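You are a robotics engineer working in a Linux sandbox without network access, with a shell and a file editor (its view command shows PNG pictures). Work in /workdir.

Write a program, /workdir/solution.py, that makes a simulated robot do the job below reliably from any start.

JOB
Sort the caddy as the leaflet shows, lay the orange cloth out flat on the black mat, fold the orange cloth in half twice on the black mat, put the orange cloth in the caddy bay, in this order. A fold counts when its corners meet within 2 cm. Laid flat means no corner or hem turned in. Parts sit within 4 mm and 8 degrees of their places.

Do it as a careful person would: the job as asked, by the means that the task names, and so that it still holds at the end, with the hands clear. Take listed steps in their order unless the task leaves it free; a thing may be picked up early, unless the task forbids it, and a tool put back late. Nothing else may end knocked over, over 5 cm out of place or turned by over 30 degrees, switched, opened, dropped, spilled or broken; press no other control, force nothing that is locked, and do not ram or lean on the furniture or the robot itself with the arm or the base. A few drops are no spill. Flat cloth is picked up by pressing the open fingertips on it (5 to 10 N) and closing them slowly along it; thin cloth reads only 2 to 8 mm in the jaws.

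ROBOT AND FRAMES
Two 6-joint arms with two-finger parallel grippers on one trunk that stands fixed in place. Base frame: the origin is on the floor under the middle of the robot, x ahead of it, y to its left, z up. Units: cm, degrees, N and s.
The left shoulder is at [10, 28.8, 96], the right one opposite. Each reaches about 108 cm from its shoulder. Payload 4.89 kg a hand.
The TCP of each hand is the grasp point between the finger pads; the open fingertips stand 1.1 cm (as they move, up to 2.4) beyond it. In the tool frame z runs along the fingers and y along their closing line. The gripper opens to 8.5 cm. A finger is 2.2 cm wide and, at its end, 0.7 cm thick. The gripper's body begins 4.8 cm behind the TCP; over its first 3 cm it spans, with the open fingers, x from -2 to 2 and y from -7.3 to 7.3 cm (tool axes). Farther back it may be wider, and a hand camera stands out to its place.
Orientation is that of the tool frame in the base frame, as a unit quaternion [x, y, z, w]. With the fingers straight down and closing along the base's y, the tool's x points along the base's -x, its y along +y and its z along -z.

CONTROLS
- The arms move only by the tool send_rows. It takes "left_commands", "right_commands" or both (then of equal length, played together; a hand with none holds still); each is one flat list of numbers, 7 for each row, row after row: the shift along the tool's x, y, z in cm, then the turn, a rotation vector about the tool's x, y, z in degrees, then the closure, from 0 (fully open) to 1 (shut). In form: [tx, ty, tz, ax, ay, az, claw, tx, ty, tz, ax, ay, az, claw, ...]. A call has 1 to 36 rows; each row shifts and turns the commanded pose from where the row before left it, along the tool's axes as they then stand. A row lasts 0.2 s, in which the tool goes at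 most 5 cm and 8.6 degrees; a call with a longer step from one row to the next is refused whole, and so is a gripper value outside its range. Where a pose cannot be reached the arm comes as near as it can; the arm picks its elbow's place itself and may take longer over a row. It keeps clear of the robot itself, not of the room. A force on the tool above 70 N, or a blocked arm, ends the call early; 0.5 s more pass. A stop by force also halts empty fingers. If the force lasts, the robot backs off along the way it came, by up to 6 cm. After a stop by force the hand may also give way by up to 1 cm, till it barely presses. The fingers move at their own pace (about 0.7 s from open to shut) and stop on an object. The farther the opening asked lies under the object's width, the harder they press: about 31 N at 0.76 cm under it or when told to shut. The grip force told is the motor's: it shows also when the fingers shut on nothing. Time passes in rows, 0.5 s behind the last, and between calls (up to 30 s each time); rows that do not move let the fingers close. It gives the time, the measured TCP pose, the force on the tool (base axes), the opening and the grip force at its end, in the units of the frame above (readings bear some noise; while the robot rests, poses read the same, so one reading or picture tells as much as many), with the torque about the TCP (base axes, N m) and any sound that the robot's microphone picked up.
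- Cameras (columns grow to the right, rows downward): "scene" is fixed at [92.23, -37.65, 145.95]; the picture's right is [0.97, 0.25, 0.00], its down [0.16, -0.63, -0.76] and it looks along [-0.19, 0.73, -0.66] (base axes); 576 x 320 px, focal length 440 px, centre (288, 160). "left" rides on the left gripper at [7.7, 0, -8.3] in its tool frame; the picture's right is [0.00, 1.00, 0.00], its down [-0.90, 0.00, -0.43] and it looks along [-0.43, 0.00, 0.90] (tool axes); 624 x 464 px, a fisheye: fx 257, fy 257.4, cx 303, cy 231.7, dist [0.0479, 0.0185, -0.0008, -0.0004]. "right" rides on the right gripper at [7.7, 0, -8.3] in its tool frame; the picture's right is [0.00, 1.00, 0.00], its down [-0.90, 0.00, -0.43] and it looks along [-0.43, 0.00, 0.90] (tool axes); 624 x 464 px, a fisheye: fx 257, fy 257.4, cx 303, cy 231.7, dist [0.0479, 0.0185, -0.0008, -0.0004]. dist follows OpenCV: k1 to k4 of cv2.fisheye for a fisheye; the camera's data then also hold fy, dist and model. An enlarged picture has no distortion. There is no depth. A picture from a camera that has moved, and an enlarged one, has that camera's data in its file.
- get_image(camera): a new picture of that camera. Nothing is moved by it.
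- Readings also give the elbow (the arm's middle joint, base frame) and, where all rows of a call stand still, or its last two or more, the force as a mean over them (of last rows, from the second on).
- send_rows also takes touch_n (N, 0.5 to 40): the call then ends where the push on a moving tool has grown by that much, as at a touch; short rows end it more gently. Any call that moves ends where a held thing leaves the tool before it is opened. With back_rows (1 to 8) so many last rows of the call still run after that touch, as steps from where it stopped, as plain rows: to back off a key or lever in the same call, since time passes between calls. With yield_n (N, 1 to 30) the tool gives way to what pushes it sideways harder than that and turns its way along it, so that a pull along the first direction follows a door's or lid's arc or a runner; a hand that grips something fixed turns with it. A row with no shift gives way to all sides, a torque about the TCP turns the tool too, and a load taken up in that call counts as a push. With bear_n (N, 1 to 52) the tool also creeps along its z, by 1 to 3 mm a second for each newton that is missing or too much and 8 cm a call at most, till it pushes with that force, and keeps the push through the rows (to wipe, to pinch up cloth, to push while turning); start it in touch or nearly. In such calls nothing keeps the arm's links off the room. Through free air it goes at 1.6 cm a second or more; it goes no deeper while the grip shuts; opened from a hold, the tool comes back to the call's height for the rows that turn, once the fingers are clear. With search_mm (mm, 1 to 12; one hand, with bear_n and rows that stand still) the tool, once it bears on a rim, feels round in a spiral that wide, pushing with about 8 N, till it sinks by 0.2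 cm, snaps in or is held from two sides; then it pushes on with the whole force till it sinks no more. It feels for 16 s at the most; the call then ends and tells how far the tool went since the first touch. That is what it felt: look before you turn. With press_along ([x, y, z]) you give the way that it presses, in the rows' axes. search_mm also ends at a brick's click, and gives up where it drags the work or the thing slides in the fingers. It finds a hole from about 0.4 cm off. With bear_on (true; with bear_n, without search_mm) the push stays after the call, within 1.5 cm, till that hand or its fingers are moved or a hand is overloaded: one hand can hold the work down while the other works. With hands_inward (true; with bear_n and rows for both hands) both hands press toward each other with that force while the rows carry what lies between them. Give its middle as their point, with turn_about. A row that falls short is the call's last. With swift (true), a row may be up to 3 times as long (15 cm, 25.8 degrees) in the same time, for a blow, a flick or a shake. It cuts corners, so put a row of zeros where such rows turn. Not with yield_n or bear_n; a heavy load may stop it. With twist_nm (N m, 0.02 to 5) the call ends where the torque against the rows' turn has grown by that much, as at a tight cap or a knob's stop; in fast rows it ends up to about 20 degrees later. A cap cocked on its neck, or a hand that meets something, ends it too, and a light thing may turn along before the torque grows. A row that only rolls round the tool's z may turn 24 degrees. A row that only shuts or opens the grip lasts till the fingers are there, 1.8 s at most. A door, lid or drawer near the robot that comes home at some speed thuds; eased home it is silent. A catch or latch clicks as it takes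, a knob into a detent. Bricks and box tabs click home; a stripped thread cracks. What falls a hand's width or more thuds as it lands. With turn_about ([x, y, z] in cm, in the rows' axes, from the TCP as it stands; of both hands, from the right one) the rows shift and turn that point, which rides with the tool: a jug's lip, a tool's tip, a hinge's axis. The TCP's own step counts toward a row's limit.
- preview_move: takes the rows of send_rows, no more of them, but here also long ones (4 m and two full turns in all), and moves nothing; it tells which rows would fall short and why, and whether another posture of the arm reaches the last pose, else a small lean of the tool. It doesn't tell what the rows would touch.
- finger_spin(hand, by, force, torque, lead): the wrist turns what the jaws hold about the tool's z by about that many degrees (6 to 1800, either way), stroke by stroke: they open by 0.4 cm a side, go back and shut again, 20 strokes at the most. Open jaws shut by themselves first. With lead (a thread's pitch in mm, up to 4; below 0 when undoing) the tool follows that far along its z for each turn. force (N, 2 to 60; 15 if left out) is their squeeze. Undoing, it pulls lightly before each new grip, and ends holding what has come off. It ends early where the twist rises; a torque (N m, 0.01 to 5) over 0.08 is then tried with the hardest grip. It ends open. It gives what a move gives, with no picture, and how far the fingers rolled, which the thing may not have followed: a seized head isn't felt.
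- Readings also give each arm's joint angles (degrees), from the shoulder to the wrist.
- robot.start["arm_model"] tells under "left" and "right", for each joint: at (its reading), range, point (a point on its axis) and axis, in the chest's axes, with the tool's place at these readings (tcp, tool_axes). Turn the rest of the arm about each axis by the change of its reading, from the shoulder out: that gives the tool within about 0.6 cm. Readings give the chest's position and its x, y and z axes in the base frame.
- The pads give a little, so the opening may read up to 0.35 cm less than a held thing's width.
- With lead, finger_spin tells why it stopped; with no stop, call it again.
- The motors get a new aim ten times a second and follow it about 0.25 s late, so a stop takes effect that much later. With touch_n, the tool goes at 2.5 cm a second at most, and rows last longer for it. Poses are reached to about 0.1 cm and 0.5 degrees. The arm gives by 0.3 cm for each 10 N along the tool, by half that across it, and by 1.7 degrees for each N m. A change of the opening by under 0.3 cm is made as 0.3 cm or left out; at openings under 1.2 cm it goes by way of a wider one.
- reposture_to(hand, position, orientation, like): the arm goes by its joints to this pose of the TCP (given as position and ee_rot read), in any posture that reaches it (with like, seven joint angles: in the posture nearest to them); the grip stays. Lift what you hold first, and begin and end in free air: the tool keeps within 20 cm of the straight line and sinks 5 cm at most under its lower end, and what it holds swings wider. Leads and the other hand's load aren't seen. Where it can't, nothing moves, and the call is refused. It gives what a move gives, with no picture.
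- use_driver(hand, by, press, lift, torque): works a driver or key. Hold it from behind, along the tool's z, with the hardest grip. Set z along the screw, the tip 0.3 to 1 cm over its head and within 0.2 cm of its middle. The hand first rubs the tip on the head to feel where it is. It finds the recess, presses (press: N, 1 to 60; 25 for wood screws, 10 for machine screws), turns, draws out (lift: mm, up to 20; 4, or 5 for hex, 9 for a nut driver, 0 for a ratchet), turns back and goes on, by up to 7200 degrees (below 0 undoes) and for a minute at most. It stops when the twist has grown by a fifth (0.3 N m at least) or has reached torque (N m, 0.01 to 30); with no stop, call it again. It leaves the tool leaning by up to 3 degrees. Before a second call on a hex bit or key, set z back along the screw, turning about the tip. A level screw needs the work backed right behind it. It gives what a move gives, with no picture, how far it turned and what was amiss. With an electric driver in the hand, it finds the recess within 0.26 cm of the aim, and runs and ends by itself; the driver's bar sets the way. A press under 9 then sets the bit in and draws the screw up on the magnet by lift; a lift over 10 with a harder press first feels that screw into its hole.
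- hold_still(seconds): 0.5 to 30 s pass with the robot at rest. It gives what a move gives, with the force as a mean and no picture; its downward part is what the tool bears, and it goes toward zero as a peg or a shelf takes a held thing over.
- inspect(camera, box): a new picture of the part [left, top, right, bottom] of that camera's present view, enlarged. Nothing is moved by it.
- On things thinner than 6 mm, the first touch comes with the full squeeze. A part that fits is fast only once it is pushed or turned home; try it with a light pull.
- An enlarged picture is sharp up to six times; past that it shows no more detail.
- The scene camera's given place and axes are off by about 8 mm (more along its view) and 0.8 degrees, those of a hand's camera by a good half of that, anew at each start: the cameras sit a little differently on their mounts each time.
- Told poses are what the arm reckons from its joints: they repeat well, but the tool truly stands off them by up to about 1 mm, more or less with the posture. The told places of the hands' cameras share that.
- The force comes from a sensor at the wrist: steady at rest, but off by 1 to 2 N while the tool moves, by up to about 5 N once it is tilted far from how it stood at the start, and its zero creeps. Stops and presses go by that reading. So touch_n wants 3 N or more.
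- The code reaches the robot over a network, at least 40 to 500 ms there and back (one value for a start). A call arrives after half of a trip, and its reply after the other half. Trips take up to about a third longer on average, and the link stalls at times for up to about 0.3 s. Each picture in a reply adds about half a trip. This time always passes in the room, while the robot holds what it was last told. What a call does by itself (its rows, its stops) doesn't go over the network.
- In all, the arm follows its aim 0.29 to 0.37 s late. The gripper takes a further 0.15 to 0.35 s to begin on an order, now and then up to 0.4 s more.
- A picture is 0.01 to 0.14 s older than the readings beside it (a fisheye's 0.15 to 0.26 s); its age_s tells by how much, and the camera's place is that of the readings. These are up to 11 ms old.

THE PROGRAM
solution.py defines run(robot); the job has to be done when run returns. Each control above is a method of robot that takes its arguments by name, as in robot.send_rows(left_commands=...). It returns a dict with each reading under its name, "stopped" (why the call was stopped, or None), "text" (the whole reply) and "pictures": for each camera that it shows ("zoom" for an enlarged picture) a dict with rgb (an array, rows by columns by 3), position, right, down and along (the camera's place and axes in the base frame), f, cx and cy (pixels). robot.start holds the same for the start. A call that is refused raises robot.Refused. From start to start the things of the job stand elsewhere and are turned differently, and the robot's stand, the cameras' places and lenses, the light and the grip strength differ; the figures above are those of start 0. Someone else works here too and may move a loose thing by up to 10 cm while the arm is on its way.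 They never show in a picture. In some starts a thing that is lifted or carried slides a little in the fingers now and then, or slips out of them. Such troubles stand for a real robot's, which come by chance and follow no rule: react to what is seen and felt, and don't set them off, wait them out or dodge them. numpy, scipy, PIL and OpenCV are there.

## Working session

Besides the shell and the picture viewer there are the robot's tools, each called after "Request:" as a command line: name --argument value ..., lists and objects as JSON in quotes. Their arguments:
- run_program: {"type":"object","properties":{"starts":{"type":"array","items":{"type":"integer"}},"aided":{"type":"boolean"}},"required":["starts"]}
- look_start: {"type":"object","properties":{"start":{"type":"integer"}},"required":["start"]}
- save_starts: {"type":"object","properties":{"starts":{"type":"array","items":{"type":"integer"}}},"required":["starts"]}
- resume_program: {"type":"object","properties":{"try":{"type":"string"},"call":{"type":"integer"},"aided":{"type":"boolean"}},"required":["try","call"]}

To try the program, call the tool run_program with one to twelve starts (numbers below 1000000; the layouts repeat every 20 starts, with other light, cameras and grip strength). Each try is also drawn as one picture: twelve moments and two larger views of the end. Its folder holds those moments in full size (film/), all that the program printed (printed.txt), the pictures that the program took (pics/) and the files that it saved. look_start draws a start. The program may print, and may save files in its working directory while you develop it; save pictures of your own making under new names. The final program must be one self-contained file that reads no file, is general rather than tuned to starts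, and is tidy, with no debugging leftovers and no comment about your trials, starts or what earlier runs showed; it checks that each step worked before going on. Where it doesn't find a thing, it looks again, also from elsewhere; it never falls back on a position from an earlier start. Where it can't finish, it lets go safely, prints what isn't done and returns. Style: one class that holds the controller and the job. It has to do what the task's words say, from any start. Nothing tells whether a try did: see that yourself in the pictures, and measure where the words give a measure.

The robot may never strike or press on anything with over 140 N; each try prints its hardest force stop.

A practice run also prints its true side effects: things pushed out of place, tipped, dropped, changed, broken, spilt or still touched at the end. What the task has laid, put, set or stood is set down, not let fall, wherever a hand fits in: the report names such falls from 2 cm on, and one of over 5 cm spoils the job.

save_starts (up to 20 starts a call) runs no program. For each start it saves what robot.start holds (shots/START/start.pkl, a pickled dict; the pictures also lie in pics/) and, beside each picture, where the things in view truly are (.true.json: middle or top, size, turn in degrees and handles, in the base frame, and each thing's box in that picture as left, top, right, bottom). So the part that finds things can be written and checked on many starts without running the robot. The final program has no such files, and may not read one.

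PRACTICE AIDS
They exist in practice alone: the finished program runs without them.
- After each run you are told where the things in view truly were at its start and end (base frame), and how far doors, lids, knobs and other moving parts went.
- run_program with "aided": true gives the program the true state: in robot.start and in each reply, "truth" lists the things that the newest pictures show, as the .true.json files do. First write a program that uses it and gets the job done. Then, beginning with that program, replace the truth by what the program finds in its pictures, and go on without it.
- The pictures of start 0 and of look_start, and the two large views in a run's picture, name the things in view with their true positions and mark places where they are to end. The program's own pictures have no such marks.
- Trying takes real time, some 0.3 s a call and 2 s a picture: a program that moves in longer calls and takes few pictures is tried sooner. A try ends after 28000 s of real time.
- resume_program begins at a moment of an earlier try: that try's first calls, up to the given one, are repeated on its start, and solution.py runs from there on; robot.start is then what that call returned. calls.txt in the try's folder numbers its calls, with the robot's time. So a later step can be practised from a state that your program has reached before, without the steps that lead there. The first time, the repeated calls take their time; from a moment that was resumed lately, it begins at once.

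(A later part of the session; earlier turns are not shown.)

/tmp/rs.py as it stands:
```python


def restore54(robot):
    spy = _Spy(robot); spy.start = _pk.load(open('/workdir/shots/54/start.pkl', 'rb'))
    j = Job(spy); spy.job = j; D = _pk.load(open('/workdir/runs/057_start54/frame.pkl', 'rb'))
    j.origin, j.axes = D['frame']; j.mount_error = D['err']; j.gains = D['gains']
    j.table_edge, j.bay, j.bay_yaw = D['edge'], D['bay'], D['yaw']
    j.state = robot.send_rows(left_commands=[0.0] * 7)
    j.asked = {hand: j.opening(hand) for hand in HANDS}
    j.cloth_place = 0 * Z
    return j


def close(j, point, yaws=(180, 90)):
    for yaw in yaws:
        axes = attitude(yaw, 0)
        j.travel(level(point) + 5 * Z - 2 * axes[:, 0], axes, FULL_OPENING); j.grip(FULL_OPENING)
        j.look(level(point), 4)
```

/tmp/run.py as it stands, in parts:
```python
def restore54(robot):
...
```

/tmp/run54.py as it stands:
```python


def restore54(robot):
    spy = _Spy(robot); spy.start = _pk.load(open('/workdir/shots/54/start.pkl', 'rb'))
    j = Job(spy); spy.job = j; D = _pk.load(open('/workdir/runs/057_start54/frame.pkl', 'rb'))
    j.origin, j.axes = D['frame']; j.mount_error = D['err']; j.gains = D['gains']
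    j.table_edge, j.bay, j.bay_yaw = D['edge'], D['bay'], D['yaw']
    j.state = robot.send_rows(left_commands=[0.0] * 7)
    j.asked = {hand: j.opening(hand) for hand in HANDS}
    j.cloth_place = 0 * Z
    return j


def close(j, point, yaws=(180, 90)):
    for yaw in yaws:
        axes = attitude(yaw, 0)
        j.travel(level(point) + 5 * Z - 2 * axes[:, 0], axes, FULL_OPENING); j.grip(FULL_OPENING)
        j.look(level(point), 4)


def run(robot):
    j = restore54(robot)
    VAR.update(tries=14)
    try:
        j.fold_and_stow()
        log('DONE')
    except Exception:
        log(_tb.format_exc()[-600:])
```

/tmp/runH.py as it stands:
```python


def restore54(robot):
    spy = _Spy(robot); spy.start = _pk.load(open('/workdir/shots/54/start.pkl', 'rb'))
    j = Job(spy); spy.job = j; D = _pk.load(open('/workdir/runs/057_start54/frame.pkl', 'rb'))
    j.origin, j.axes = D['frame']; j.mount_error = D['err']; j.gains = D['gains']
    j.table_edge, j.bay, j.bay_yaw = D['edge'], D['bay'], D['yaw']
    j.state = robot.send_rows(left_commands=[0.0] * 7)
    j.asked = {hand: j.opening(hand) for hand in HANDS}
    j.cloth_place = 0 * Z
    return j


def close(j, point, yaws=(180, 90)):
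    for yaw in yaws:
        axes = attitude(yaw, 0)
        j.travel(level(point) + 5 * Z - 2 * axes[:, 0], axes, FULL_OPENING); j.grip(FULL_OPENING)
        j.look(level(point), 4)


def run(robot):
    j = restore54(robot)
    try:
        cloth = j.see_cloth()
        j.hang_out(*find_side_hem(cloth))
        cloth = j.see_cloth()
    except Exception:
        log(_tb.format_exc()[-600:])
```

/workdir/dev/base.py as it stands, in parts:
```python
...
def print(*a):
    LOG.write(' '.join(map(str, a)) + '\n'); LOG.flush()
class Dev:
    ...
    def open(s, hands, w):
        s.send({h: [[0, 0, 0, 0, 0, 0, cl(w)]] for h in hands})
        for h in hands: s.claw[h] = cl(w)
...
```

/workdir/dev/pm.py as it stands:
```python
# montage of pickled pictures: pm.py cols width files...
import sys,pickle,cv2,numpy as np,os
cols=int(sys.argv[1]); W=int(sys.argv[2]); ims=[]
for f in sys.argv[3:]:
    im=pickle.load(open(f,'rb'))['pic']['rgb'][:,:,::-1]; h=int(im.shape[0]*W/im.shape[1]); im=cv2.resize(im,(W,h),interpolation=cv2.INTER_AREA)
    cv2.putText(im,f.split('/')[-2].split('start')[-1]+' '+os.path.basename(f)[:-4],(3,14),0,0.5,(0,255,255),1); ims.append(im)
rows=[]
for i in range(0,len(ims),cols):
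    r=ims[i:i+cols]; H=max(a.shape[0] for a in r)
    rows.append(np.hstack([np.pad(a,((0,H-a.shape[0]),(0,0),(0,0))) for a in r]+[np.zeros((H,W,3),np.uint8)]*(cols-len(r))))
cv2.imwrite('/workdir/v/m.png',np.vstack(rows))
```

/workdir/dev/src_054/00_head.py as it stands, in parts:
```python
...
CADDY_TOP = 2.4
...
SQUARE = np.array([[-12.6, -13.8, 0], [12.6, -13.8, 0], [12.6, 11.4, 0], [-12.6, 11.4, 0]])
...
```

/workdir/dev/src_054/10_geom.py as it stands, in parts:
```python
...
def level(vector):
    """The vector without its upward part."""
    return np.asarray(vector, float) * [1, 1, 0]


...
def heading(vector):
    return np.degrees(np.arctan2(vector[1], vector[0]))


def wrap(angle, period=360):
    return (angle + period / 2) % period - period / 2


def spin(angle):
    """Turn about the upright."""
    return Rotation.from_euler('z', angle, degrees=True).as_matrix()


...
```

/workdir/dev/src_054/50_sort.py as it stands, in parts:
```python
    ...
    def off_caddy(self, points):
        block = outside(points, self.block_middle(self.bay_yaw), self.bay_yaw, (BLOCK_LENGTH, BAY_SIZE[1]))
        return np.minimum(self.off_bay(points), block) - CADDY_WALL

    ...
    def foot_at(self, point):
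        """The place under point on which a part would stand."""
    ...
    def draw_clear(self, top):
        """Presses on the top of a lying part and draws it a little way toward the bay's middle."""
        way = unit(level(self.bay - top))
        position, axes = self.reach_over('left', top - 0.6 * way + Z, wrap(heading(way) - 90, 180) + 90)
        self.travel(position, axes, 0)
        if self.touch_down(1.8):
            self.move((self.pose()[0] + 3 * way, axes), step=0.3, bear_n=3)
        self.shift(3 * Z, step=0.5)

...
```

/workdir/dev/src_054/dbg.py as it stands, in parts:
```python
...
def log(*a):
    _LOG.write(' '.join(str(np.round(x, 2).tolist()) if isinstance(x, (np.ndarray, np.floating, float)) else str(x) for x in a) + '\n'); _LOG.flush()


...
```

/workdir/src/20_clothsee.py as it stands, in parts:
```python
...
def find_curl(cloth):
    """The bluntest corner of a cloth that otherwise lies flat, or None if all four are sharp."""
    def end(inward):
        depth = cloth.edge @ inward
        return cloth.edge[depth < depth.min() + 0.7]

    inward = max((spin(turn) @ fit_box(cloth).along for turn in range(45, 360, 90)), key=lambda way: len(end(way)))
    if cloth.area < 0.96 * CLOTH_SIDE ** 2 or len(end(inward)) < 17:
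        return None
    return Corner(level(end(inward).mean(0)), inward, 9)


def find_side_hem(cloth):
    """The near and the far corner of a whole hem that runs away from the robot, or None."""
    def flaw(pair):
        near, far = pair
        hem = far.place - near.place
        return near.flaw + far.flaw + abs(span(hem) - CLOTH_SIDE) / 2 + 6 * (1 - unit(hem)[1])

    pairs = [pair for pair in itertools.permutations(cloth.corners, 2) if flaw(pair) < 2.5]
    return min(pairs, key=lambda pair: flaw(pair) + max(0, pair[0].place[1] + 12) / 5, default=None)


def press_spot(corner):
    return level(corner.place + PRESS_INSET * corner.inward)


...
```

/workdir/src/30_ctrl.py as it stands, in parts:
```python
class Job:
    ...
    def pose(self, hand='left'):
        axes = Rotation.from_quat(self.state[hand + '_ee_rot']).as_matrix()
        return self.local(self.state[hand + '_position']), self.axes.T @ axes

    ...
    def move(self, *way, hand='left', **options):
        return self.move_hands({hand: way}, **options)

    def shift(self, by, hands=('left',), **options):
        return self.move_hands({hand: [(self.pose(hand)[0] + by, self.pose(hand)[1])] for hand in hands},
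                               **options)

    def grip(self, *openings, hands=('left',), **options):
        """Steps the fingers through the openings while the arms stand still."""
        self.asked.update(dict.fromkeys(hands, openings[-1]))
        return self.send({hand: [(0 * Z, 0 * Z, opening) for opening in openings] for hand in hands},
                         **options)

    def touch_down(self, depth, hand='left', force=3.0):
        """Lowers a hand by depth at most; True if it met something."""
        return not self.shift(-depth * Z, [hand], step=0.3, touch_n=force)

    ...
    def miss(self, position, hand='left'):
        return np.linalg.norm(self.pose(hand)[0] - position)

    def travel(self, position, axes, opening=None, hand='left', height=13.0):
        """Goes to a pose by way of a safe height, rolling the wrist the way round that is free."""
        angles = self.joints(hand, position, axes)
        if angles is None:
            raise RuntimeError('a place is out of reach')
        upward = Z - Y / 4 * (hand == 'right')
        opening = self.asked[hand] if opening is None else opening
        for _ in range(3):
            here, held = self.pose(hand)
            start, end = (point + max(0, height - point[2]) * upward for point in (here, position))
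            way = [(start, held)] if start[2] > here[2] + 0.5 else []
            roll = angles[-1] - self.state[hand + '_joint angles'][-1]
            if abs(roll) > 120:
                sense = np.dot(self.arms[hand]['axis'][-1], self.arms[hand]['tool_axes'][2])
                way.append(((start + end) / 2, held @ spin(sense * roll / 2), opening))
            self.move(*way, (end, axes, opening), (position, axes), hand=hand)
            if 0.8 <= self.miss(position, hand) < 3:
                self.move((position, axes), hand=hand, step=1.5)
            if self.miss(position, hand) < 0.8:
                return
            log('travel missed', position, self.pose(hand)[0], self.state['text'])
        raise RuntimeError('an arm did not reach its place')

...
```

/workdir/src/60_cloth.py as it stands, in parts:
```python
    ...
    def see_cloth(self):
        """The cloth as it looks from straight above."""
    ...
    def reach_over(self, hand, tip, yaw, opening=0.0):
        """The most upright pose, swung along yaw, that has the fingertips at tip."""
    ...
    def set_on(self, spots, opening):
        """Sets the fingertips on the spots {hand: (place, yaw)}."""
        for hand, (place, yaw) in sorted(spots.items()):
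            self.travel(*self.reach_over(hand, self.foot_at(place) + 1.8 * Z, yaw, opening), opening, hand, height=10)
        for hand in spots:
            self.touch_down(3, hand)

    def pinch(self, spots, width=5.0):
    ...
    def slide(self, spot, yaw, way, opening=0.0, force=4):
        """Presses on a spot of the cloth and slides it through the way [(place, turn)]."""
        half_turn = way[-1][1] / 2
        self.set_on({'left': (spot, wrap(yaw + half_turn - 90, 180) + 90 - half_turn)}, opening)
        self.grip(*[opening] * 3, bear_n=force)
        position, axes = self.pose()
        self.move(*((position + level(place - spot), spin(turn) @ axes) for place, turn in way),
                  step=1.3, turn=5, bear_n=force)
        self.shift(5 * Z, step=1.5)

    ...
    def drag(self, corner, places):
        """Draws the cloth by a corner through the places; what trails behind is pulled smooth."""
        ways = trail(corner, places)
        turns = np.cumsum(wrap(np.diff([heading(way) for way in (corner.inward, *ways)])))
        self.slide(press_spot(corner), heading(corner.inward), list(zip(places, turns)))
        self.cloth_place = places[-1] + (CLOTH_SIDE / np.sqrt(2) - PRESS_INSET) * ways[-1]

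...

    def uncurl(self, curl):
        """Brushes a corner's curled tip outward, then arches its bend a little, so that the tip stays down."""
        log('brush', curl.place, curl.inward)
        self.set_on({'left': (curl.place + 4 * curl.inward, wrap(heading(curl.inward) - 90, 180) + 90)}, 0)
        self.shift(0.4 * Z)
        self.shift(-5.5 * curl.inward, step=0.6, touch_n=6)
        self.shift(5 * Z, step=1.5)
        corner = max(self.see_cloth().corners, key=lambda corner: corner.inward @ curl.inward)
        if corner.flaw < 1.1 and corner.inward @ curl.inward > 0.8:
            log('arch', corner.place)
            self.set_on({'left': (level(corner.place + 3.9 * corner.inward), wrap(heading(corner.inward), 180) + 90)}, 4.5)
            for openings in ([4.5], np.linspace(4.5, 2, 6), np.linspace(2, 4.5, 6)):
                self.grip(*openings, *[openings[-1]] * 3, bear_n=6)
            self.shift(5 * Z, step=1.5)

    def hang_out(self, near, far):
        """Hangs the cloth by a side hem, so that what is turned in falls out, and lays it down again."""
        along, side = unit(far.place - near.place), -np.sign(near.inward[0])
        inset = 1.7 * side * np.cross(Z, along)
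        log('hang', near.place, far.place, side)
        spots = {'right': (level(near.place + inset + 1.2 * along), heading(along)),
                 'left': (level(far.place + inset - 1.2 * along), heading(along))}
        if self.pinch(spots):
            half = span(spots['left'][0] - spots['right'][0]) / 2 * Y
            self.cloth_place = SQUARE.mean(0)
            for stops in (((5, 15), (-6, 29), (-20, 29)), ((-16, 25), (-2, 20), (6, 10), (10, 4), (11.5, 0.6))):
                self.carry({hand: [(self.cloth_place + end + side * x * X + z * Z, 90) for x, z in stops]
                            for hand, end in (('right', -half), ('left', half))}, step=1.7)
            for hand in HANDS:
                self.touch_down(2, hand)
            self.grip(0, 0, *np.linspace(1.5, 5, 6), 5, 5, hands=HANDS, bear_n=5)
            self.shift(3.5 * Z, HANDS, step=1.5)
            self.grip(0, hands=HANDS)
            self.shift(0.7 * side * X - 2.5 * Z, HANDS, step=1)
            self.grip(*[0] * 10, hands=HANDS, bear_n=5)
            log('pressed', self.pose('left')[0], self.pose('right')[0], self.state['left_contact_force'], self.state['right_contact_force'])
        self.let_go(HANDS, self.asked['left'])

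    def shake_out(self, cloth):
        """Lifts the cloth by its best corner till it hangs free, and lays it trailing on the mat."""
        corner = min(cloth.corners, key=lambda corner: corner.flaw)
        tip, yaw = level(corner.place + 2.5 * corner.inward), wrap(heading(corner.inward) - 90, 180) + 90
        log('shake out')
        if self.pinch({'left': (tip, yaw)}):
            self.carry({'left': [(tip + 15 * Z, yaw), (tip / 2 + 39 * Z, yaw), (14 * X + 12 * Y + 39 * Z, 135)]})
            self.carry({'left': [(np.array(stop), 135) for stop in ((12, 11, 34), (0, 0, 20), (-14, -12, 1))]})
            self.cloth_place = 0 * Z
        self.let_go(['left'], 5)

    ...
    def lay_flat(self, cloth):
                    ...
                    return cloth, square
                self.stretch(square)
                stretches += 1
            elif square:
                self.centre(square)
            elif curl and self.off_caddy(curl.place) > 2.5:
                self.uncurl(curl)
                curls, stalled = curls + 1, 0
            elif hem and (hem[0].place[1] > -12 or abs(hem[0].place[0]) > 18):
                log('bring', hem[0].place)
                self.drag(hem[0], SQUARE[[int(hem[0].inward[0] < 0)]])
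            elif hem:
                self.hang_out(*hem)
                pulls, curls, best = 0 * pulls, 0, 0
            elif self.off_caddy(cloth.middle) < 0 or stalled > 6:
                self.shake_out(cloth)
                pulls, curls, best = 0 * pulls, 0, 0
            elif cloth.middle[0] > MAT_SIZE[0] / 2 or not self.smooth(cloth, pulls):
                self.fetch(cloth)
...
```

Request:
resume_program --try "054_start54" --call 316 --aided true

```text
start 54: the program ran to its end; ended at 586 s after 15 calls; force stops 0; side effects: none; picture: runs/066_start54/film.png
truly, at the start (base frame, cm): blue guitar polish bottle middle [83.8, 27.0, 79.1], turned -45.0 degrees; yellow fretboard oil bottle middle [88.5, 22.3, 78.6], turned -45.0 degrees; green string cleaner bottle middle [77.4, 25.2, 78.1], turned -45.0 degrees; white nut lubricant bottle middle [86.8, 15.9, 77.6], turned -45.0 degrees; red wax pot middle [75.7, 18.9, 76.5], turned -45.0 degrees; purple coarse fret eraser middle [80.4, 14.2, 76.7], turned -45.0 degrees; pink fine fret eraser middle [82.1, 20.6, 76.7], turned -45.0 degrees; orange cloth middle [96.6, 35.7, 75.6], its own corners [[96.6, 45.8, 74.1], [87.1, 35.0, 74.1], [99.2, 26.5, 74.1], [108.1, 36.4, 74.2]], 32% lying open; black mat top [66.5, 44.6, 74.2], turned -45.0 degrees; caddy bay top [82.1, 20.6, 74.7], turned -45.0 degrees
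truly, at the end (base frame, cm): blue guitar polish bottle middle [95.6, 16.3, 79.1], turned -45.0 degrees; yellow fretboard oil bottle middle [100.0, 12.0, 78.6], turned -45.0 degrees; green string cleaner bottle middle [91.8, 12.6, 78.1], turned -45.0 degrees; white nut lubricant bottle middle [96.7, 8.7, 77.6], turned -46.0 degrees; red wax pot middle [87.0, 7.7, 76.5], turned -45.0 degrees; purple coarse fret eraser middle [93.7, 5.5, 76.7], turned -44.0 degrees; pink fine fret eraser middle [90.6, 2.5, 76.7], turned -45.0 degrees; orange cloth middle [65.2, 44.9, 74.4], its own corners [[47.0, 40.6, 76.3], [68.3, 26.2, 76.1], [84.1, 48.6, 74.3], [61.6, 63.0, 75.6]], 100% lying open; black mat top [66.5, 44.6, 74.2], turned -45.0 degrees; caddy bay top [82.1, 20.6, 74.7], turned -45.0 degrees
```

```bash
cd /workdir && d=$(ls -d runs/* | tail -1); grep -v "pic p" $d/log.txt | cut -c1-170
```

```text
     true cloth [[-14.2, -14.0, 2.2], [9.4, -8.3, 2.8], [6.4, 17.7, 0.2], [-19.5, 11.8, 1.3]] 1.0 2.7
     cloth area 0.98 [-4.02, 1.8, 0.15] corners [6.2, 18.1]:0.5 [-19.7, 11.4]:0.8 [-15.4, -14.1]:0.8 t 569.7 wall 80
touch [6.56, -6.4, 2.66] [0.7, 0.4, 1.1] 0.0
up [6.58, -6.44, 3.28] [0.4, 1.1, 0.3] 0.0
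half [8.54, -7.85, 3.33] [0.1, 0.7, -0.5] 0.0
end [10.65, -9.28, 3.33] [0.5, 0.8, 0.0] 0.0
     true cloth [[-11.0, -16.7, 2.2], [14.3, -11.9, 2.0], [9.6, 15.2, 0.2], [-16.5, 9.5, 1.5]] 1.0 2.1
     cloth area 1.0 [-0.87, -0.73, 0.15] corners [15.0, -12.5]:0.4 [9.6, 15.4]:0.3 [-16.7, 9.2]:0.8 [-11.8, -17.0]:0.9 t 586.1 wall 117
```

```bash
cd /workdir && d=$(ls -d runs/* | tail -1); python3 dev/pm.py 2 450 $d/p00[2-3].pkl
```

```text
(no output)
```

View /workdir/v/m.png

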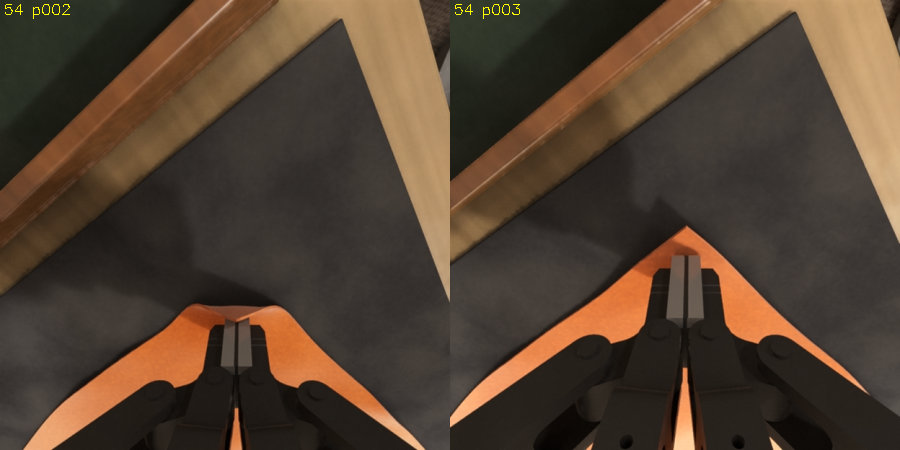

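```bash
cd /workdir && cat > /tmp/tips.py <<'E'
import glob,re,numpy as np,itertools
for d in sorted(glob.glob('runs/0[345]*')):
    if d<'runs/035': continue
    try: L=open(d+'/log.txt').read().split('\n')
    except: continue
    T=None;out=[];hang=0
    for l in L:
        m=re.search(r'true cloth (\[\[.*\]\])',l)
        if m: T=np.array(eval(m.group(1)))
        if l.startswith('hang') or l.startswith('shake'): hang+=1
        if l.startswith('  shear') and T is not None: out.append(T[:,2].tolist())
    if out and T is not None:
        s=max(np.linalg.norm(a-b) for a,b in itertools.combinations(T,2))
        print('%s %.1f/%.1f%s'%(d[5:].replace('_start','.'),max(out[-1]),s,'H'*hang),end='  ')
E
python3 /tmp/tips.py
```

```text
043.32 0.2/1.1  043.33 0.9/1.3  043.34 0.3/1.8H  043.35 0.4/2.2  043.36 0.1/1.4  043.37 0.5/1.5  043.38 0.3/0.9  043.39 0.3/28.0HHHHH  043.40 0.4/1.4  045.0 0.2/39.7  045.1 0.9/39.6  045.3 0.4/39.7  046.10 0.4/1.5  046.11 0.4/1.2  046.4 0.9/1.3  046.5 0.3/1.1  046.6 0.5/1.1  046.7 0.5/1.0  046.8 0.9/1.2  046.9 0.7/1.3  053.42 0.3/1.0  053.43 0.2/1.2  053.44 0.3/1.0  053.45 -0.0/1.0  053.46 0.7/0.9  053.47 1.1/1.0  053.48 0.4/1.3  053.49 0.2/1.4  053.50 0.2/1.5  053.51 0.4/1.2  
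```

```bash
cd /workdir && python3 - <<'E'
p='src/20_clothsee.py'; s=open(p).read()
s=s.replace('''    """The bluntest corner of a cloth that otherwise lies flat, or None if all four are sharp."""''','''    """The corner of an otherwise flat cloth that a curled tip makes blunt, or None."""''')
s=s.replace("or len(end(inward)) < 17:","or not 16 < len(end(inward)) < 35:")
open(p,'w').write(s)
p='src/10_geom.py'; s=open(p).read()
s=s.replace('''def spin(angle):''','''def half_turn_of(yaw):
    """Of the two yaws that put the jaws on the same line, the one that points away from the robot."""
    return yaw % 180


def spin(angle):''') if False else s
open(p,'w').write(s)
p='src/60_cloth.py'; s=open(p).read()
a=s.index('    def uncurl('); b=s.index('    def hang_out(')
s=s[:a]+'''    def uncurl(self, curl):
        """Brushes a corner's curled tip outward, then arches its bend a little, so that the tip stays down."""
        log('brush', curl.place, curl.inward)
        self.set_on({'left': (curl.place + 4 * curl.inward, heading(curl.inward) % 180)}, 0)
        position, axes = self.pose()
        self.move(*((position - out * curl.inward + up * Z, axes) for out, up in ((0, 0.4), (4.6, 0.4), (5, 0))),
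                  step=0.6)
        self.shift(5 * Z, step=1.5)
        corner = max(self.see_cloth().corners, key=lambda corner: corner.inward @ curl.inward)
        if corner.flaw < 1.5 and corner.inward @ curl.inward > 0.8:
            log('arch', corner.place)
            self.set_on({'left': (level(corner.place + 3.9 * corner.inward), (heading(corner.inward) + 90) % 180)}, 4.5)
            for openings in ([4.5], np.linspace(4.5, 1.9, 6), np.linspace(1.9, 4.5, 6)):
                self.grip(*openings, *[openings[-1]] * 3, bear_n=6)
            self.shift(5 * Z, step=1.5)

'''+s[b:]
s=s.replace("wrap(heading(corner.inward) - 90, 180) + 90","heading(corner.inward) % 180")
s=s.replace("""inward),
                           wrap(heading(inward) - 90, 180) + 90)""","""inward), heading(inward) % 180)""")
s=s.replace("wrap(yaw + half_turn - 90, 180) + 90 - half_turn","(yaw + half_turn) % 180 - half_turn")
open(p,'w').write(s)
p='src/50_sort.py'; s=open(p).read()
s=s.replace("wrap(heading(way) - 90, 180) + 90","heading(way) % 180")
open(p,'w').write(s)
E
sed -n '/^def wrap/,/^def spin/p' src/10_geom.py; grep -n "% 180" src/*.py | cut -c1-170; sed -i 's/tries=14/tries=24/' /tmp/run54.py; sh mk.sh /tmp/run54.py
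```

```text
def wrap(angle, period=360):
    return (angle + period / 2) % period - period / 2


def spin(angle):
src/50_sort.py:282:        position, axes = self.reach_over('left', top - 0.6 * way + Z, heading(way) % 180)
src/60_cloth.py:69:        self.set_on({'left': (spot, (yaw + half_turn) % 180 - half_turn)}, opening)
src/60_cloth.py:114:        self.set_on({'left': (curl.place + 4 * curl.inward, heading(curl.inward) % 180)}, 0)
src/60_cloth.py:122:            self.set_on({'left': (level(corner.place + 3.9 * corner.inward), (heading(corner.inward) + 90) % 180)}, 4.5)
src/60_cloth.py:153:        tip, yaw = level(corner.place + 2.5 * corner.inward), heading(corner.inward) % 180
src/60_cloth.py:222:            spots[hand] = (level(middle + ((nearest - middle) @ inward + 1.2) * inward), heading(inward) % 180)
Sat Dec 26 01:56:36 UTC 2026
```

Request:
resume_program --try "054_start54" --call 296 --aided true

```text
start 54: the program ran to its end; ended at 789 s after 122 calls; force stops 1, the hardest at 70 N; side effects: ck caddy is still touched; picture: runs/067_start54/film.png
truly, at the start (base frame, cm): blue guitar polish bottle middle [83.8, 27.0, 79.1], turned -45.0 degrees; yellow fretboard oil bottle middle [88.5, 22.3, 78.6], turned -45.0 degrees; green string cleaner bottle middle [77.4, 25.2, 78.1], turned -45.0 degrees; white nut lubricant bottle middle [86.8, 15.9, 77.6], turned -45.0 degrees; red wax pot middle [75.7, 18.9, 76.5], turned -45.0 degrees; purple coarse fret eraser middle [80.4, 14.2, 76.7], turned -45.0 degrees; pink fine fret eraser middle [82.1, 20.6, 76.7], turned -45.0 degrees; orange cloth middle [96.6, 35.7, 75.6], its own corners [[96.6, 45.8, 74.1], [87.1, 35.0, 74.1], [99.2, 26.5, 74.1], [108.1, 36.4, 74.2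]], 32% lying open; black mat top [66.5, 44.6, 74.2], turned -45.0 degrees; caddy bay top [82.1, 20.6, 74.7], turned -45.0 degrees
truly, at the end (base frame, cm): blue guitar polish bottle middle [95.6, 16.3, 79.1], turned -45.0 degrees; yellow fretboard oil bottle middle [100.0, 12.0, 78.6], turned -45.0 degrees; green string cleaner bottle middle [91.8, 12.6, 78.1], turned -45.0 degrees; white nut lubricant bottle middle [96.7, 8.7, 77.6], turned -46.0 degrees; red wax pot middle [87.0, 7.7, 76.5], turned -45.0 degrees; purple coarse fret eraser middle [93.7, 5.5, 76.7], turned -44.0 degrees; pink fine fret eraser middle [90.6, 2.5, 76.7], turned -45.0 degrees; orange cloth middle [70.8, 43.6, 74.4], its own corners [[51.3, 39.5, 75.0], [72.6, 25.4, 75.9], [90.0, 47.0, 74.3], [67.5, 60.1, 74.3]], 100% lying open; black mat top [66.5, 44.6, 74.2], turned -45.0 degrees; caddy bay top [82.1, 20.6, 74.7], turned -45.0 degrees; care kit caddy middle [86.3, 16.3, 75.3], turned -45.0 degrees; leaflet middle [109.0, 51.7, 87.3], turned -49.0 degrees
```

```bash
cd /workdir && d=$(ls -d runs/* | tail -1); grep -v "pic p" $d/log.txt | cut -c1-150; cat $d/printed.txt
```

```text
     true cloth [[-14.6, -16.1, 0.3], [9.1, -18.0, 0.2], [17.9, 1.8, -0.0], [-4.5, 9.9, 0.2]] 0.93 1.7
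     cloth area 0.91 [3.04, -6.4, 0.15] corners [14.4, -18.0]:1.4 [18.7, 1.1]:0.8 [-4.6, 10.2]:0.3 [-14.7, -16.2]:0.3 t 510.0 wall 224
state 0 [3.58, -6.51, 0.0] [0.28, 0.96, 0.0] 26.8 27.13 3.63
pull 3 [-4.65, 10.15, 0.15] 7.81
     true cloth [[-18.5, -12.0, 0.2], [5.5, -12.1, 0.2], [15.0, 9.6, 0.2], [-12.1, 15.1, 0.2]] 0.98 1.4
     cloth area 0.97 [-1.65, -0.06, 0.15] corners [10.3, -10.6]:1.3 [15.0, 9.8]:0.3 [-12.4, 15.5]:0.3 [-18.3, -12.0]:0.5 t 525.7 wall 262
brush [9.21, -10.87, 0.0] [-0.54, 0.84, 0.0]
     true cloth [[-16.6, -14.0, 0.3], [7.0, -13.7, 0.2], [17.7, 6.2, -0.0], [-9.2, 12.6, 0.2]] 0.97 1.4
     cloth area 0.95 [0.67, -2.71, 0.15] corners [13.2, -12.7]:1.4 [17.7, 6.5]:0.5 [-9.3, 12.9]:0.4 [-16.8, -14.1]:0.3 t 539.7 wall 293
arch [13.23, -12.68, 0.15]
     true cloth [[-15.7, -14.5, 0.3], [7.4, -13.9, 0.2], [18.2, 5.4, -0.0], [-8.2, 11.9, 0.2]] 0.96 1.7
     cloth area 0.93 [1.3, -3.33, 0.15] corners [17.6, 5.8]:0.8 [-8.4, 12.2]:0.3 [-15.8, -14.6]:0.3 t 562.6 wall 340
pull 2 [17.56, 5.79, 0.15] 3.18
     true cloth [[-7.7, -13.7, 0.3], [13.7, -4.8, 0.2], [15.9, 18.3, 0.2], [-11.3, 13.5, 0.2]] 0.97 1.3
     cloth area 0.95 [3.7, 3.43, 0.15] corners [-7.8, -13.9]:0.3 [15.9, 18.8]:0.6 [-11.7, 13.7]:0.3 t 582.5 wall 381
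pull 0 [-7.77, -13.87, 0.15] 5.65
     true cloth [[-14.5, -16.7, 0.3], [8.5, -10.2, 0.2], [13.1, 12.2, 0.2], [-14.4, 11.3, 0.2]] 0.98 1.3
     cloth area 0.96 [-0.84, -1.07, 0.15] corners [13.1, 12.4]:0.4 [-14.6, 11.5]:0.3 [-14.5, -16.8]:0.3 t 602.2 wall 421
hang [-14.55, -16.78, 0.15] [-14.63, 11.51, 0.15] -1.0
  pinch ('right', [-12.9, -15.8, 2.8], 0.24) ('left', [-13.0, 10.2, 3.3], 0.24)
pressed [-12.11, 11.66, 3.27] [-12.21, -14.19, 2.56] [1.6, -1.3, 5.4] [-1.8, -1.7, 4.9]
     true cloth [[-16.4, -13.8, 0.9], [8.6, -9.2, 2.8], [7.7, 17.1, 0.2], [-17.6, 11.9, -0.0]] 1.0 2.7
     cloth area 0.98 [-4.01, 2.13, 0.15] corners [7.6, 17.4]:0.3 [-18.0, 13.9]:1.3 [-18.7, 11.4]:3.5 [-16.6, -14.0]:0.8 t 667.8 wall 664
brush [8.91, -9.51, 0.0] [-0.76, 0.65, 0.0]
     true cloth [[-15.7, -14.5, 0.9], [10.8, -11.2, 1.9], [8.5, 16.5, 0.2], [-16.9, 11.4, -0.0]] 1.0 1.8
     cloth area 1.0 [-3.3, 1.37, 0.15] corners [-16.0, -14.8]:0.5 [11.4, -11.8]:0.3 [8.5, 16.7]:0.3 [-17.1, 13.4]:1.4 t 681.7 wall 703
arch [11.43, -11.78, 0.15]
     true cloth [[-14.7, -15.4, 0.9], [11.6, -11.7, 1.3], [9.5, 15.7, 0.2], [-16.6, 11.1, -0.0]] 1.0 1.2
     cloth area 0.99 [-2.47, 0.66, 0.15] corners [-15.0, -15.7]:0.6 [12.0, -12.1]:0.3 [9.4, 15.8]:0.3 [-16.6, 12.6]:1.3 t 705.1 wall 775
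brush [-16.61, 11.79, 0.0] [0.77, -0.64, 0.0]
     true cloth [[-16.3, -14.1, 0.9], [10.0, -10.6, 1.3], [7.7, 17.1, 0.2], [-17.9, 12.3, 0.1]] 1.0 1.2
     cloth area 1.0 [-4.19, 2.11, 0.15] corners [-16.6, -14.3]:0.6 [10.3, -10.9]:0.4 [7.6, 17.3]:0.3 [-18.1, 14.3]:1.4 [-19.5, 11.8]:1.7 t 718.9 wall 
arch [-18.08, 14.3, 0.15]
     true cloth [[-17.6, -12.9, 0.7], [8.8, -10.1, 1.3], [7.1, 17.6, 0.2], [-18.2, 12.7, 0.2]] 1.0 1.2
     cloth area 0.99 [-4.9, 2.79, 0.15] corners [-17.8, -13.2]:0.5 [9.2, -10.5]:0.4 [7.1, 18.0]:0.4 [-18.4, 14.6]:1.6 [-19.7, 12.4]:2.0 t 744.8 wall 8
pull 1 [9.21, -10.47, 0.15] 8.31
     true cloth [[-12.2, -18.5, 0.9], [14.7, -16.9, 1.5], [14.1, 11.0, 0.2], [-11.7, 7.8, 0.2]] 1.0 1.4
     cloth area 1.01 [1.19, -3.33, 0.15] corners [-12.4, -18.7]:0.4 [15.1, -17.4]:0.4 [14.0, 11.2]:0.3 [-11.9, 9.8]:1.3 [-13.4, 7.3]:1.9 t 759.9 wall 
pull 2 [14.04, 11.19, 0.15] 5.4
     true cloth [[-7.2, -14.5, 0.9], [17.9, -9.3, 1.8], [14.9, 18.2, 0.2], [-10.3, 11.6, 0.2]] 1.0 1.7
     cloth area 0.99 [3.77, 2.51, 0.15] corners [-7.4, -14.7]:0.5 [18.4, -9.8]:0.4 [14.9, 18.6]:0.5 [-10.7, 13.5]:1.4 [-11.9, 10.9]:2.0 t 778.5 wall 9
bring [18.4, -9.75, 0.15]
travel missed [16.99, -8.63, 4.02] [16.96, -8.52, 4.97] time_s: 783.0
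left_position: [72.57, 26.64, 79.08]
left_ee_rot: [0.747, -0.665, 0.006, -0.002]
left_contact_force: [-9.9, 4.0, 42.5]
left_wrist_torque: [-0.34, 0.12, -0.01]
left_opening: 0.0
left_grip_force: 29.6
left_joint angles: [1.6, 39.7, 0.0, 91.2, 131.5, 89.7, 98.2]
left_elbow: [33.12, 40.59, 128.69]
right_position: [47.83, -22.04, 100.0]
right_ee_rot: [-0.172, 0.985, 0.001, -0.001]
right_contact_force: [0.3, 0.3, 0.1]
right_wrist_torque: [-0.05, 0.04, -0.03]
right_opening: 0.0
right_grip_force: 35.2
right_joint angles: [8.6, -2.6, 0.0, 114.0, 111.2, 89.8, -11.2]
right_elbow: [4.0, -41.6, 138.51]
left joints allow a turn about the tool's z of: [270.0, -70.0]
chest position: [-0.09, -0.01, 95.99]
chest axes: [[1.0, 0.0, 0.0013], [0.0, 1.0, 0.0003], [-0.0013, -0.0003, 1.0]]
  #118 STOP stopped in row 5 (left hand): the force on the tool passed its limit a
travel missed [16.99, -8.63, 4.02] [17.11, -8.62, 4.99] time_s: 785.8
left_position: [72.6, 26.47, 79.1]
left_ee_rot: [0.747, -0.665, 0.003, 0.0]
left_contact_force: [-5.2, -0.1, 21.9]
left_wrist_torque: [-0.33, 0.1, 0.0]
left_opening: 0.12
left_grip_force: 3.9
left_joint angles: [1.8, 39.8, 0.0, 90.7, 130.7, 89.8, 98.3]
left_elbow: [33.21, 40.49, 128.72]
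right_position: [47.9, -22.05, 99.96]
right_ee_rot: [-0.172, 0.985, 0.002, -0.001]
right_contact_force: [0.7, 0.1, 0.2]
right_wrist_torque: [0.0, 0.09, -0.03]
right_opening: 0.0
right_grip_force: 34.8
right_joint angles: [8.6, -2.7, 0.0, 114.0, 111.2, 89.8, -11.2]
right_elbow: [4.0, -41.6, 138.51]
left joints allow a turn about the tool's z of: [270.0, -70.0]
chest position: [-0.05, -0.02, 96.01]
chest axes: [[1.0, 0.0, 0.0007], [0.0, 1.0, 0.0002], [-0.0007, -0.0002, 1.0]]
stops so far: 1, the hardest at 70 N
travel missed [16.99, -8.63, 4.02] [17.06, -8.36, 4.9] time_s: 788.5
left_position: [72.75, 26.69, 79.01]
left_ee_rot: [0.747, -0.665, 0.003, 0.002]
left_contact_force: [-5.9, 5.8, 58.5]
left_wrist_torque: [-0.52, -0.09, 0.01]
left_opening: 0.27
left_grip_force: 10.5
left_joint angles: [1.5, 40.1, 0.0, 90.4, 130.5, 89.6, 98.1]
left_elbow: [33.3, 40.61, 128.51]
right_position: [47.79, -22.07, 100.03]
right_ee_rot: [-0.172, 0.985, 0.002, 0.0]
right_contact_force: [0.1, 0.5, 0.3]
right_wrist_torque: [-0.04, 0.0, -0.05]
right_opening: 0.0
right_grip_force: 34.8
right_joint angles: [8.6, -2.7, 0.0, 114.0, 111.2, 89.8, -11.2]
right_elbow: [4.0, -41.6, 138.51]
left joints allow a turn about the tool's z of: [270.0, -70.0]
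chest position: [-0.13, -0.02, 96.0]
chest axes: [[1.0, 0.0, 0.0016], [0.0, 1.0, 0.0004], [-0.0016, -0.0004, 1.0]]
stops so far: 1, the hardest at 70 N
ution.py", line 1079, in slide
    self.set_on({'left': (spot, (yaw + half_turn) % 180 - half_turn)}, opening)
    ~~~~~~~~~~~^^^^^^^^^^^^^^^^^^^^^^^^^^^^^^^^^^^^^^^^^^^^^^^^^^^^^^^^^^^^^^^^
  File "solution.py", line 1046, in set_on
    self.travel(*self.reach_over(hand, self.foot_at(place) + 1.8 * Z, yaw, opening), opening, hand, height=10)
    ~~~~~~~~~~~^^^^^^^^^^^^^^^^^^^^^^^^^^^^^^^^^^^^^^^^^^^^^^^^^^^^^^^^^^^^^^^^^^^^^^^^^^^^^^^^^^^^^^^^^^^^^^^
  File "solution.py", line 613, in travel
    raise RuntimeError('an arm did not reach its place')
RuntimeError: an arm did not reach its place
```

```bash
cd /workdir && grep -n "self.travel(\|set_on(" src/[0-9]*.py | cut -c1-150; sed -n '/def move_part/,/def stand_up/p' src/50_sort.py; sed -n '/def draw_clear/,$p' src/50_sort.py
```

```text
src/30_ctrl.py:165:        self.travel(self.local([48, -22, 100]), axes, hand='right', height=self.local([0, 0, 90])[2])
src/30_ctrl.py:196:        self.travel(position, axes, FULL_OPENING)
src/40_survey.py:34:            self.travel(27 * Z, attitude(yaw), FULL_OPENING)
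src/50_sort.py:220:        self.travel(position + rise, axes, width + 1.4, height=max(13, position[2] + rise[2]))
src/50_sort.py:265:        self.travel(position + 5 * Z, axes, width + 0.8)
src/50_sort.py:273:            self.travel(end + 6 * Z, turn @ axes, height=16)
src/50_sort.py:283:        self.travel(position, axes, 0)
src/60_cloth.py:33:    def set_on(self, spots, opening):
src/60_cloth.py:36:            self.travel(*self.reach_over(hand, self.foot_at(place) + 1.8 * Z, yaw, opening), opening, hand, height=10)
src/60_cloth.py:43:            self.set_on(spots, width)
src/60_cloth.py:69:        self.set_on({'left': (spot, (yaw + half_turn) % 180 - half_turn)}, opening)
src/60_cloth.py:114:        self.set_on({'left': (curl.place + 4 * curl.inward, heading(curl.inward) % 180)}, 0)
src/60_cloth.py:122:            self.set_on({'left': (level(corner.place + 3.9 * corner.inward), (heading(corner.inward) + 90) % 180)}, 4.5)
src/60_cloth.py:173:        self.set_on({hand: (press_spot(corner), 90) for hand, corner in corners.items()}, 0)
src/60_cloth.py:259:        self.travel(*self.edge_pose(edge - 4 * Y + 16 * Z, 90, 5))
    def move_part(self, part, start, goal):
        """Takes a part from start to its hole; one that will not go in is put back."""
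        offset, axes, turn, width = self.plan_grip(part, start, goal)
        position, rise = start[0] + offset, (part.height - offset[2] + 2.8) * Z
        self.travel(position + rise, axes, width + 1.4, height=max(13, position[2] + rise[2]))
        if self.move((position, axes), step=0.5, touch_n=5):
            self.settle(position, axes)
            self.grip(width - 0.8)
            self.grip(0)
            log('held', self.pose()[0] - position, self.opening(), self.state['left_grip_force'])
        if self.holds(width):
            offset = self.pose()[0] - start[0]
            offset -= axes[:, 1] * (offset @ axes[:, 1])
            load = np.vstack([offset + hand_shape(width) @ axes.T, outline(part.size, 16)[0] @ spin(start[1]).T])
            for height in np.arange(CADDY_TOP + 1.1, 11, 0.5):
                way = np.linspace(level(start[0]), level(goal[0]), 25) + height * Z
                if self.clearance(way[:, None] + load, part) > 0.5:
                    break
            turned, end = spin(turn) @ axes, goal[0] + spin(turn) @ offset
            route = (way[0] + offset, axes), (end + (height - goal[0][2]) * Z, turned)
            self.move(*route, step=2)
            log('carried', height, self.opening(), self.state['left_contact_force'])
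            if self.holds(width) and not self.seat(end, turned, width) and self.holds(width):
                log('put back')
                self.move(*route[::-1], step=2)
                self.move((position - 0.3 * Z, axes), step=0.3, touch_n=4)
            if not self.holds(width):
                self.set_down()
        self.grip(max(width + 0.7, self.opening()))
        self.shift(rise, step=1.5)

    def stand_up(self, part, base, axis, width):
    def draw_clear(self, top):
        """Presses on the top of a lying part and draws it a little way toward the bay's middle."""
        way = unit(level(self.bay - top))
        position, axes = self.reach_over('left', top - 0.6 * way + Z, heading(way) % 180)
        self.travel(position, axes, 0)
        if self.touch_down(1.8):
            self.move((self.pose()[0] + 3 * way, axes), step=0.3, bear_n=3)
        self.shift(3 * Z, step=0.5)

    def sort_part(self, part, others):
        """Puts a part into its hole, mindful of the other loose ones; True once it is seen there."""
        for attempt in range(7):
            view = self.view_caddy()
            for other in others:
                for foot in self.spot_part(view, other)[:1]:
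                    self.places[other] = foot, self.bay_yaw
            feet = self.spot_part(view, part)
            if attempt:
                feet += self.spot_part(self.look_down(self.bay + 9 * spin(100 * attempt) @ X, 40, 30), part)
                lying = next(filter(None, (self.find_lying(part, foot) for foot in feet[:2])), None)
                if lying:
                    self.stand_up(part, *lying)
                    continue
            log(part.name, np.array(feet))
            goal = self.find_hole(part)
            start = next(filter(None, (self.find_part(part, foot) for foot in feet)), None) if goal else None
            if start:
                self.move_part(part, start, goal)
            if self.is_seated(part):
                return True
        return False
```

```bash
cd /workdir && python3 - <<'E'
p='src/30_ctrl.py'; s=open(p).read()
s=s.replace('''            if 0.8 <= self.miss(position, hand) < 3:
''','''            if np.linalg.norm(self.state[hand + '_contact_force']) > 20:
                raise RuntimeError('a hand met something on its way')
            if 0.8 <= self.miss(position, hand) < 3:
''')
s=s.replace("self.pose(hand)[0], self.state['text'])","self.pose(hand)[0], self.state['stopped'])")
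open(p,'w').write(s)
p='src/20_clothsee.py'; s=open(p).read()
open(p,'w').write(s)
p='src/60_cloth.py'; s=open(p).read()
s=s.replace('''        """Sets the fingertips on the spots {hand: (place, yaw)}."""
        for hand, (place, yaw) in sorted(spots.items()):
            self.travel(*self.reach_over(hand, self.foot_at(place) + 1.8 * Z, yaw, opening), opening, hand, height=10)
        for hand in spots:
            self.touch_down(3, hand)
''','''        """Sets the fingertips on the spots {hand: (place, yaw)}, feeling their way down from above the caddy."""
        for hand, (place, yaw) in sorted(spots.items()):
            tip = level(place) + max(self.foot_at(place)[2] + 1.8, CADDY_TOP + 0.8) * Z
            self.travel(*self.reach_over(hand, tip, yaw, opening), opening, hand, height=10)
        for hand in spots:
            self.touch_down(4.5, hand)
''')
s=s.replace('''        self.slide(press_spot(corner), heading(corner.inward), list(zip(places, turns)))
''','''        spot = max((press_spot(corner) + deeper * corner.inward for deeper in (0, 0.8, 1.6)),
                   key=lambda spot: min(self.off_caddy(spot), 1.8))
        self.slide(spot, heading(corner.inward), list(zip(places + spot - press_spot(corner), turns)))
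''')
s=s.replace("corner.flaw < 1.5 and corner.inward","corner.flaw < 1.1 and corner.inward")
s=s.replace("near.place + inset + 1.2 * along","near.place + inset + 3.2 * along").replace("far.place + inset - 1.2 * along","far.place + inset - 3.2 * along")
s=s.replace("self.cloth_place = SQUARE.mean(0)\n","self.cloth_place = HANGING.mean(0)\n") if False else s
s=s.replace("            self.cloth_place = SQUARE.mean(0)\n","            self.cloth_place = SQUARE.mean(0) - 2 * Y\n")
s=s.replace('''            elif hem and (hem[0].place[1] > -12 or abs(hem[0].place[0]) > 18):
                log('bring', hem[0].place)
                self.drag(hem[0], SQUARE[[int(hem[0].inward[0] < 0)]])''','''            elif hem and (hem[0].place[1] > -14 or not -18 < hem[0].place[0] < 15.5):
                log('bring', hem[0].place)
                self.drag(hem[0], SQUARE[[int(hem[0].inward[0] < 0)]] - Y)''')
open(p,'w').write(s)
p='src/20_clothsee.py'; s=open(p).read()
s=s.replace("max(0, pair[0].place[1] + 12) / 5","max(0, pair[0].place[1] + 14) / 5")
open(p,'w').write(s)
E
cat /tmp/rs.py > /tmp/run.py; cat >> /tmp/run.py <<'E'


def run(robot):
    j = restore54(robot)
    try:
        cloth = j.see_cloth()
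        j.hang_out(*find_side_hem(cloth))
        cloth = j.see_cloth()
        if find_curl(cloth):
            j.uncurl(find_curl(cloth)); cloth = j.see_cloth()
        for side in (1, 0):
            near = max(cloth.corners, key=lambda c: c.place @ ((2 * side - 1) * X - Y))
            j.drag(near, SQUARE[[side]] - Y); cloth = j.see_cloth()
            near, far = (max(cloth.corners, key=lambda c: c.place @ ((2 * side - 1) * X + k * Y)) for k in (-1, 1))
            j.hang_out(near, far); cloth = j.see_cloth()
    except Exception:
        log(_tb.format_exc()[-600:])
E
cp /tmp/run.py /tmp/runH.py; sh mk.sh /tmp/run.py
```

```text
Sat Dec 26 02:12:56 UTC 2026
```

Request:
resume_program --try "054_start54" --call 296 --aided true

```text
start 54: the program ran to its end; ended at 700 s after 72 calls; force stops 0; side effects: none; picture: runs/068_start54/film.png
truly, at the start (base frame, cm): blue guitar polish bottle middle [83.8, 27.0, 79.1], turned -45.0 degrees; yellow fretboard oil bottle middle [88.5, 22.3, 78.6], turned -45.0 degrees; green string cleaner bottle middle [77.4, 25.2, 78.1], turned -45.0 degrees; white nut lubricant bottle middle [86.8, 15.9, 77.6], turned -45.0 degrees; red wax pot middle [75.7, 18.9, 76.5], turned -45.0 degrees; purple coarse fret eraser middle [80.4, 14.2, 76.7], turned -45.0 degrees; pink fine fret eraser middle [82.1, 20.6, 76.7], turned -45.0 degrees; orange cloth middle [96.6, 35.7, 75.6], its own corners [[96.6, 45.8, 74.1], [87.1, 35.0, 74.1], [99.2, 26.5, 74.1], [108.1, 36.4, 74.2]], 32% lying open; black mat top [66.5, 44.6, 74.2], turned -45.0 degrees; caddy bay top [82.1, 20.6, 74.7], turned -45.0 degrees
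truly, at the end (base frame, cm): blue guitar polish bottle middle [95.6, 16.3, 79.1], turned -45.0 degrees; yellow fretboard oil bottle middle [100.0, 12.0, 78.6], turned -45.0 degrees; green string cleaner bottle middle [91.8, 12.6, 78.1], turned -45.0 degrees; white nut lubricant bottle middle [96.7, 8.7, 77.6], turned -46.0 degrees; red wax pot middle [87.0, 7.7, 76.5], turned -45.0 degrees; purple coarse fret eraser middle [93.7, 5.5, 76.7], turned -44.0 degrees; pink fine fret eraser middle [90.6, 2.5, 76.7], turned -45.0 degrees; orange cloth middle [62.7, 40.9, 74.9], its own corners [[44.4, 42.5, 74.8], [58.9, 40.4, 74.3], [81.5, 37.1, 74.3], [63.1, 49.9, 74.5]], 49% lying open; black mat top [66.5, 44.6, 74.2], turned -45.0 degrees; caddy bay top [82.1, 20.6, 74.7], turned -45.0 degrees; care kit caddy middle [86.3, 16.3, 75.3], turned -45.0 degrees; blue t-shirt middle [32.9, 81.8, 77.1], its own corners (two of the hem, then the upper outer ends) [[25.4, 80.7, 74.4], [29.5, 80.1, 74.4], [39.2, 78.3, 74.3], [22.3, 84.5, 74.3]], the middle of its top edge [43.8, 88.8, 75.6], 18% lying open
```

```bash
cd /workdir && d=$(ls -d runs/* | tail -1); grep -v "pic p" $d/log.txt | cut -c1-135
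```

```text
     true cloth [[-14.6, -16.1, 0.3], [9.1, -18.0, 0.2], [17.9, 1.8, -0.0], [-4.5, 9.9, 0.2]] 0.93 1.7
     cloth area 0.91 [3.04, -6.4, 0.15] corners [14.4, -17.9]:1.7 [18.7, 1.1]:0.9 [-4.7, 10.1]:0.3 [-14.7, -16.2]:0.3 t 510.0 wall 1211
hang [-14.68, -16.16, 0.15] [-4.66, 10.14, 0.15] -1.0
  pinch ('right', [-12.1, -14.2, 2.9], 0.27) ('left', [-4.2, 6.6, 3.1], 0.27)
pressed [-12.06, 7.67, 2.73] [-12.28, -14.14, 2.67] [-0.3, 0.2, 4.5] [0.3, -1.0, 5.8]
     true cloth [[-12.0, -16.6, 0.9], [9.5, -13.5, 2.9], [11.2, 12.5, 0.2], [-13.1, 10.3, 0.3]] 0.92 2.8
     cloth area 0.91 [-1.01, -1.32, 0.15] corners [11.1, 12.8]:0.4 [-13.2, 10.3]:3.1 [-12.0, -17.0]:2.2 t 579.2 wall 1450
     true cloth [[12.9, -16.6, 0.5], [17.9, -8.2, 2.2], [7.9, 16.2, 0.2], [-10.5, -2.1, 0.4]] 0.76 3.2
     cloth area 0.74 [5.43, -0.42, 0.15] corners [13.1, -16.7]:5.0 [18.4, -8.7]:1.8 [7.9, 16.3]:0.3 [-10.5, -1.9]:1.4 t 599.1 wall 1504
hang [13.06, -16.72, 0.15] [7.88, 16.35, 0.15] 1.0
  pinch ('right', [10.9, -13.8, 2.9], 0.41) ('left', [6.9, 12.8, 3.1], 0.24)
pressed [12.26, 10.2, 2.69] [12.3, -16.79, 2.65] [-0.8, 0.5, 5.5] [0.1, -0.2, 4.0]
     true cloth [[11.6, -22.1, 0.5], [7.8, -8.5, 0.2], [13.0, 13.6, 0.2], [-1.3, -3.9, 0.9]] 0.46 3.3
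     cloth area 0.39 [9.11, -2.36, 0.15] corners [15.5, -16.9]:3.0 [15.1, 9.7]:1.8 [12.9, 13.8]:0.4 [6.5, 10.7]:1.4 [-1.1, -3.7]:1.0 [1
     true cloth [[-14.2, -17.2, 0.7], [-2.4, -8.4, 0.2], [15.9, 5.2, 0.2], [-6.2, 1.2, 0.4]] 0.49 2.6
     cloth area 0.46 [0.3, -5.06, 0.15] corners [-3.2, -17.9]:1.0 [15.0, 0.9]:1.7 [15.9, 5.6]:0.4 [9.4, 7.5]:1.3 [-6.0, 1.3]:1.8 [-14.6
hang [-14.57, -17.48, 0.15] [-6.05, 1.25, 0.15] -1.0
travel missed [-11.82, -15.54, 5.45] [-9.08, -19.32, 11.04] None
travel missed [-11.82, -15.54, 5.45] [-9.02, -19.33, 11.04] None
travel missed [-11.82, -15.54, 5.45] [-9.02, -19.33, 11.04] None
th = j.see_cloth()
    ~~~~~~~~~~^^^^^^^^^^^
  File "solution.py", line 1149, in hang_out
    if self.pinch(spots):
       ~~~~~~~~~~^^^^^^^
  File "solution.py", line 1056, in pinch
    self.set_on(spots, width)
    ~~~~~~~~~~~^^^^^^^^^^^^^^
  File "solution.py", line 1049, in set_on
    self.travel(*self.reach_over(hand, tip, yaw, opening), opening, hand, height=10)
    ~~~~~~~~~~~^^^^^^^^^^^^^^^^^^^^^^^^^^^^^^^^^^^^^^^^^^^^^^^^^^^^^^^^^^^^^^^^^^^^^
  File "solution.py", line 615, in travel
    raise RuntimeError('an arm did not reach its place')
RuntimeError: an arm did not reach its place
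```

```bash
cd /workdir && python3 dev/pm.py 3 500 runs/068_start54/p002.pkl runs/064_start54/p002.pkl runs/067_start54/p007.pkl
```

```text
(no output)
```

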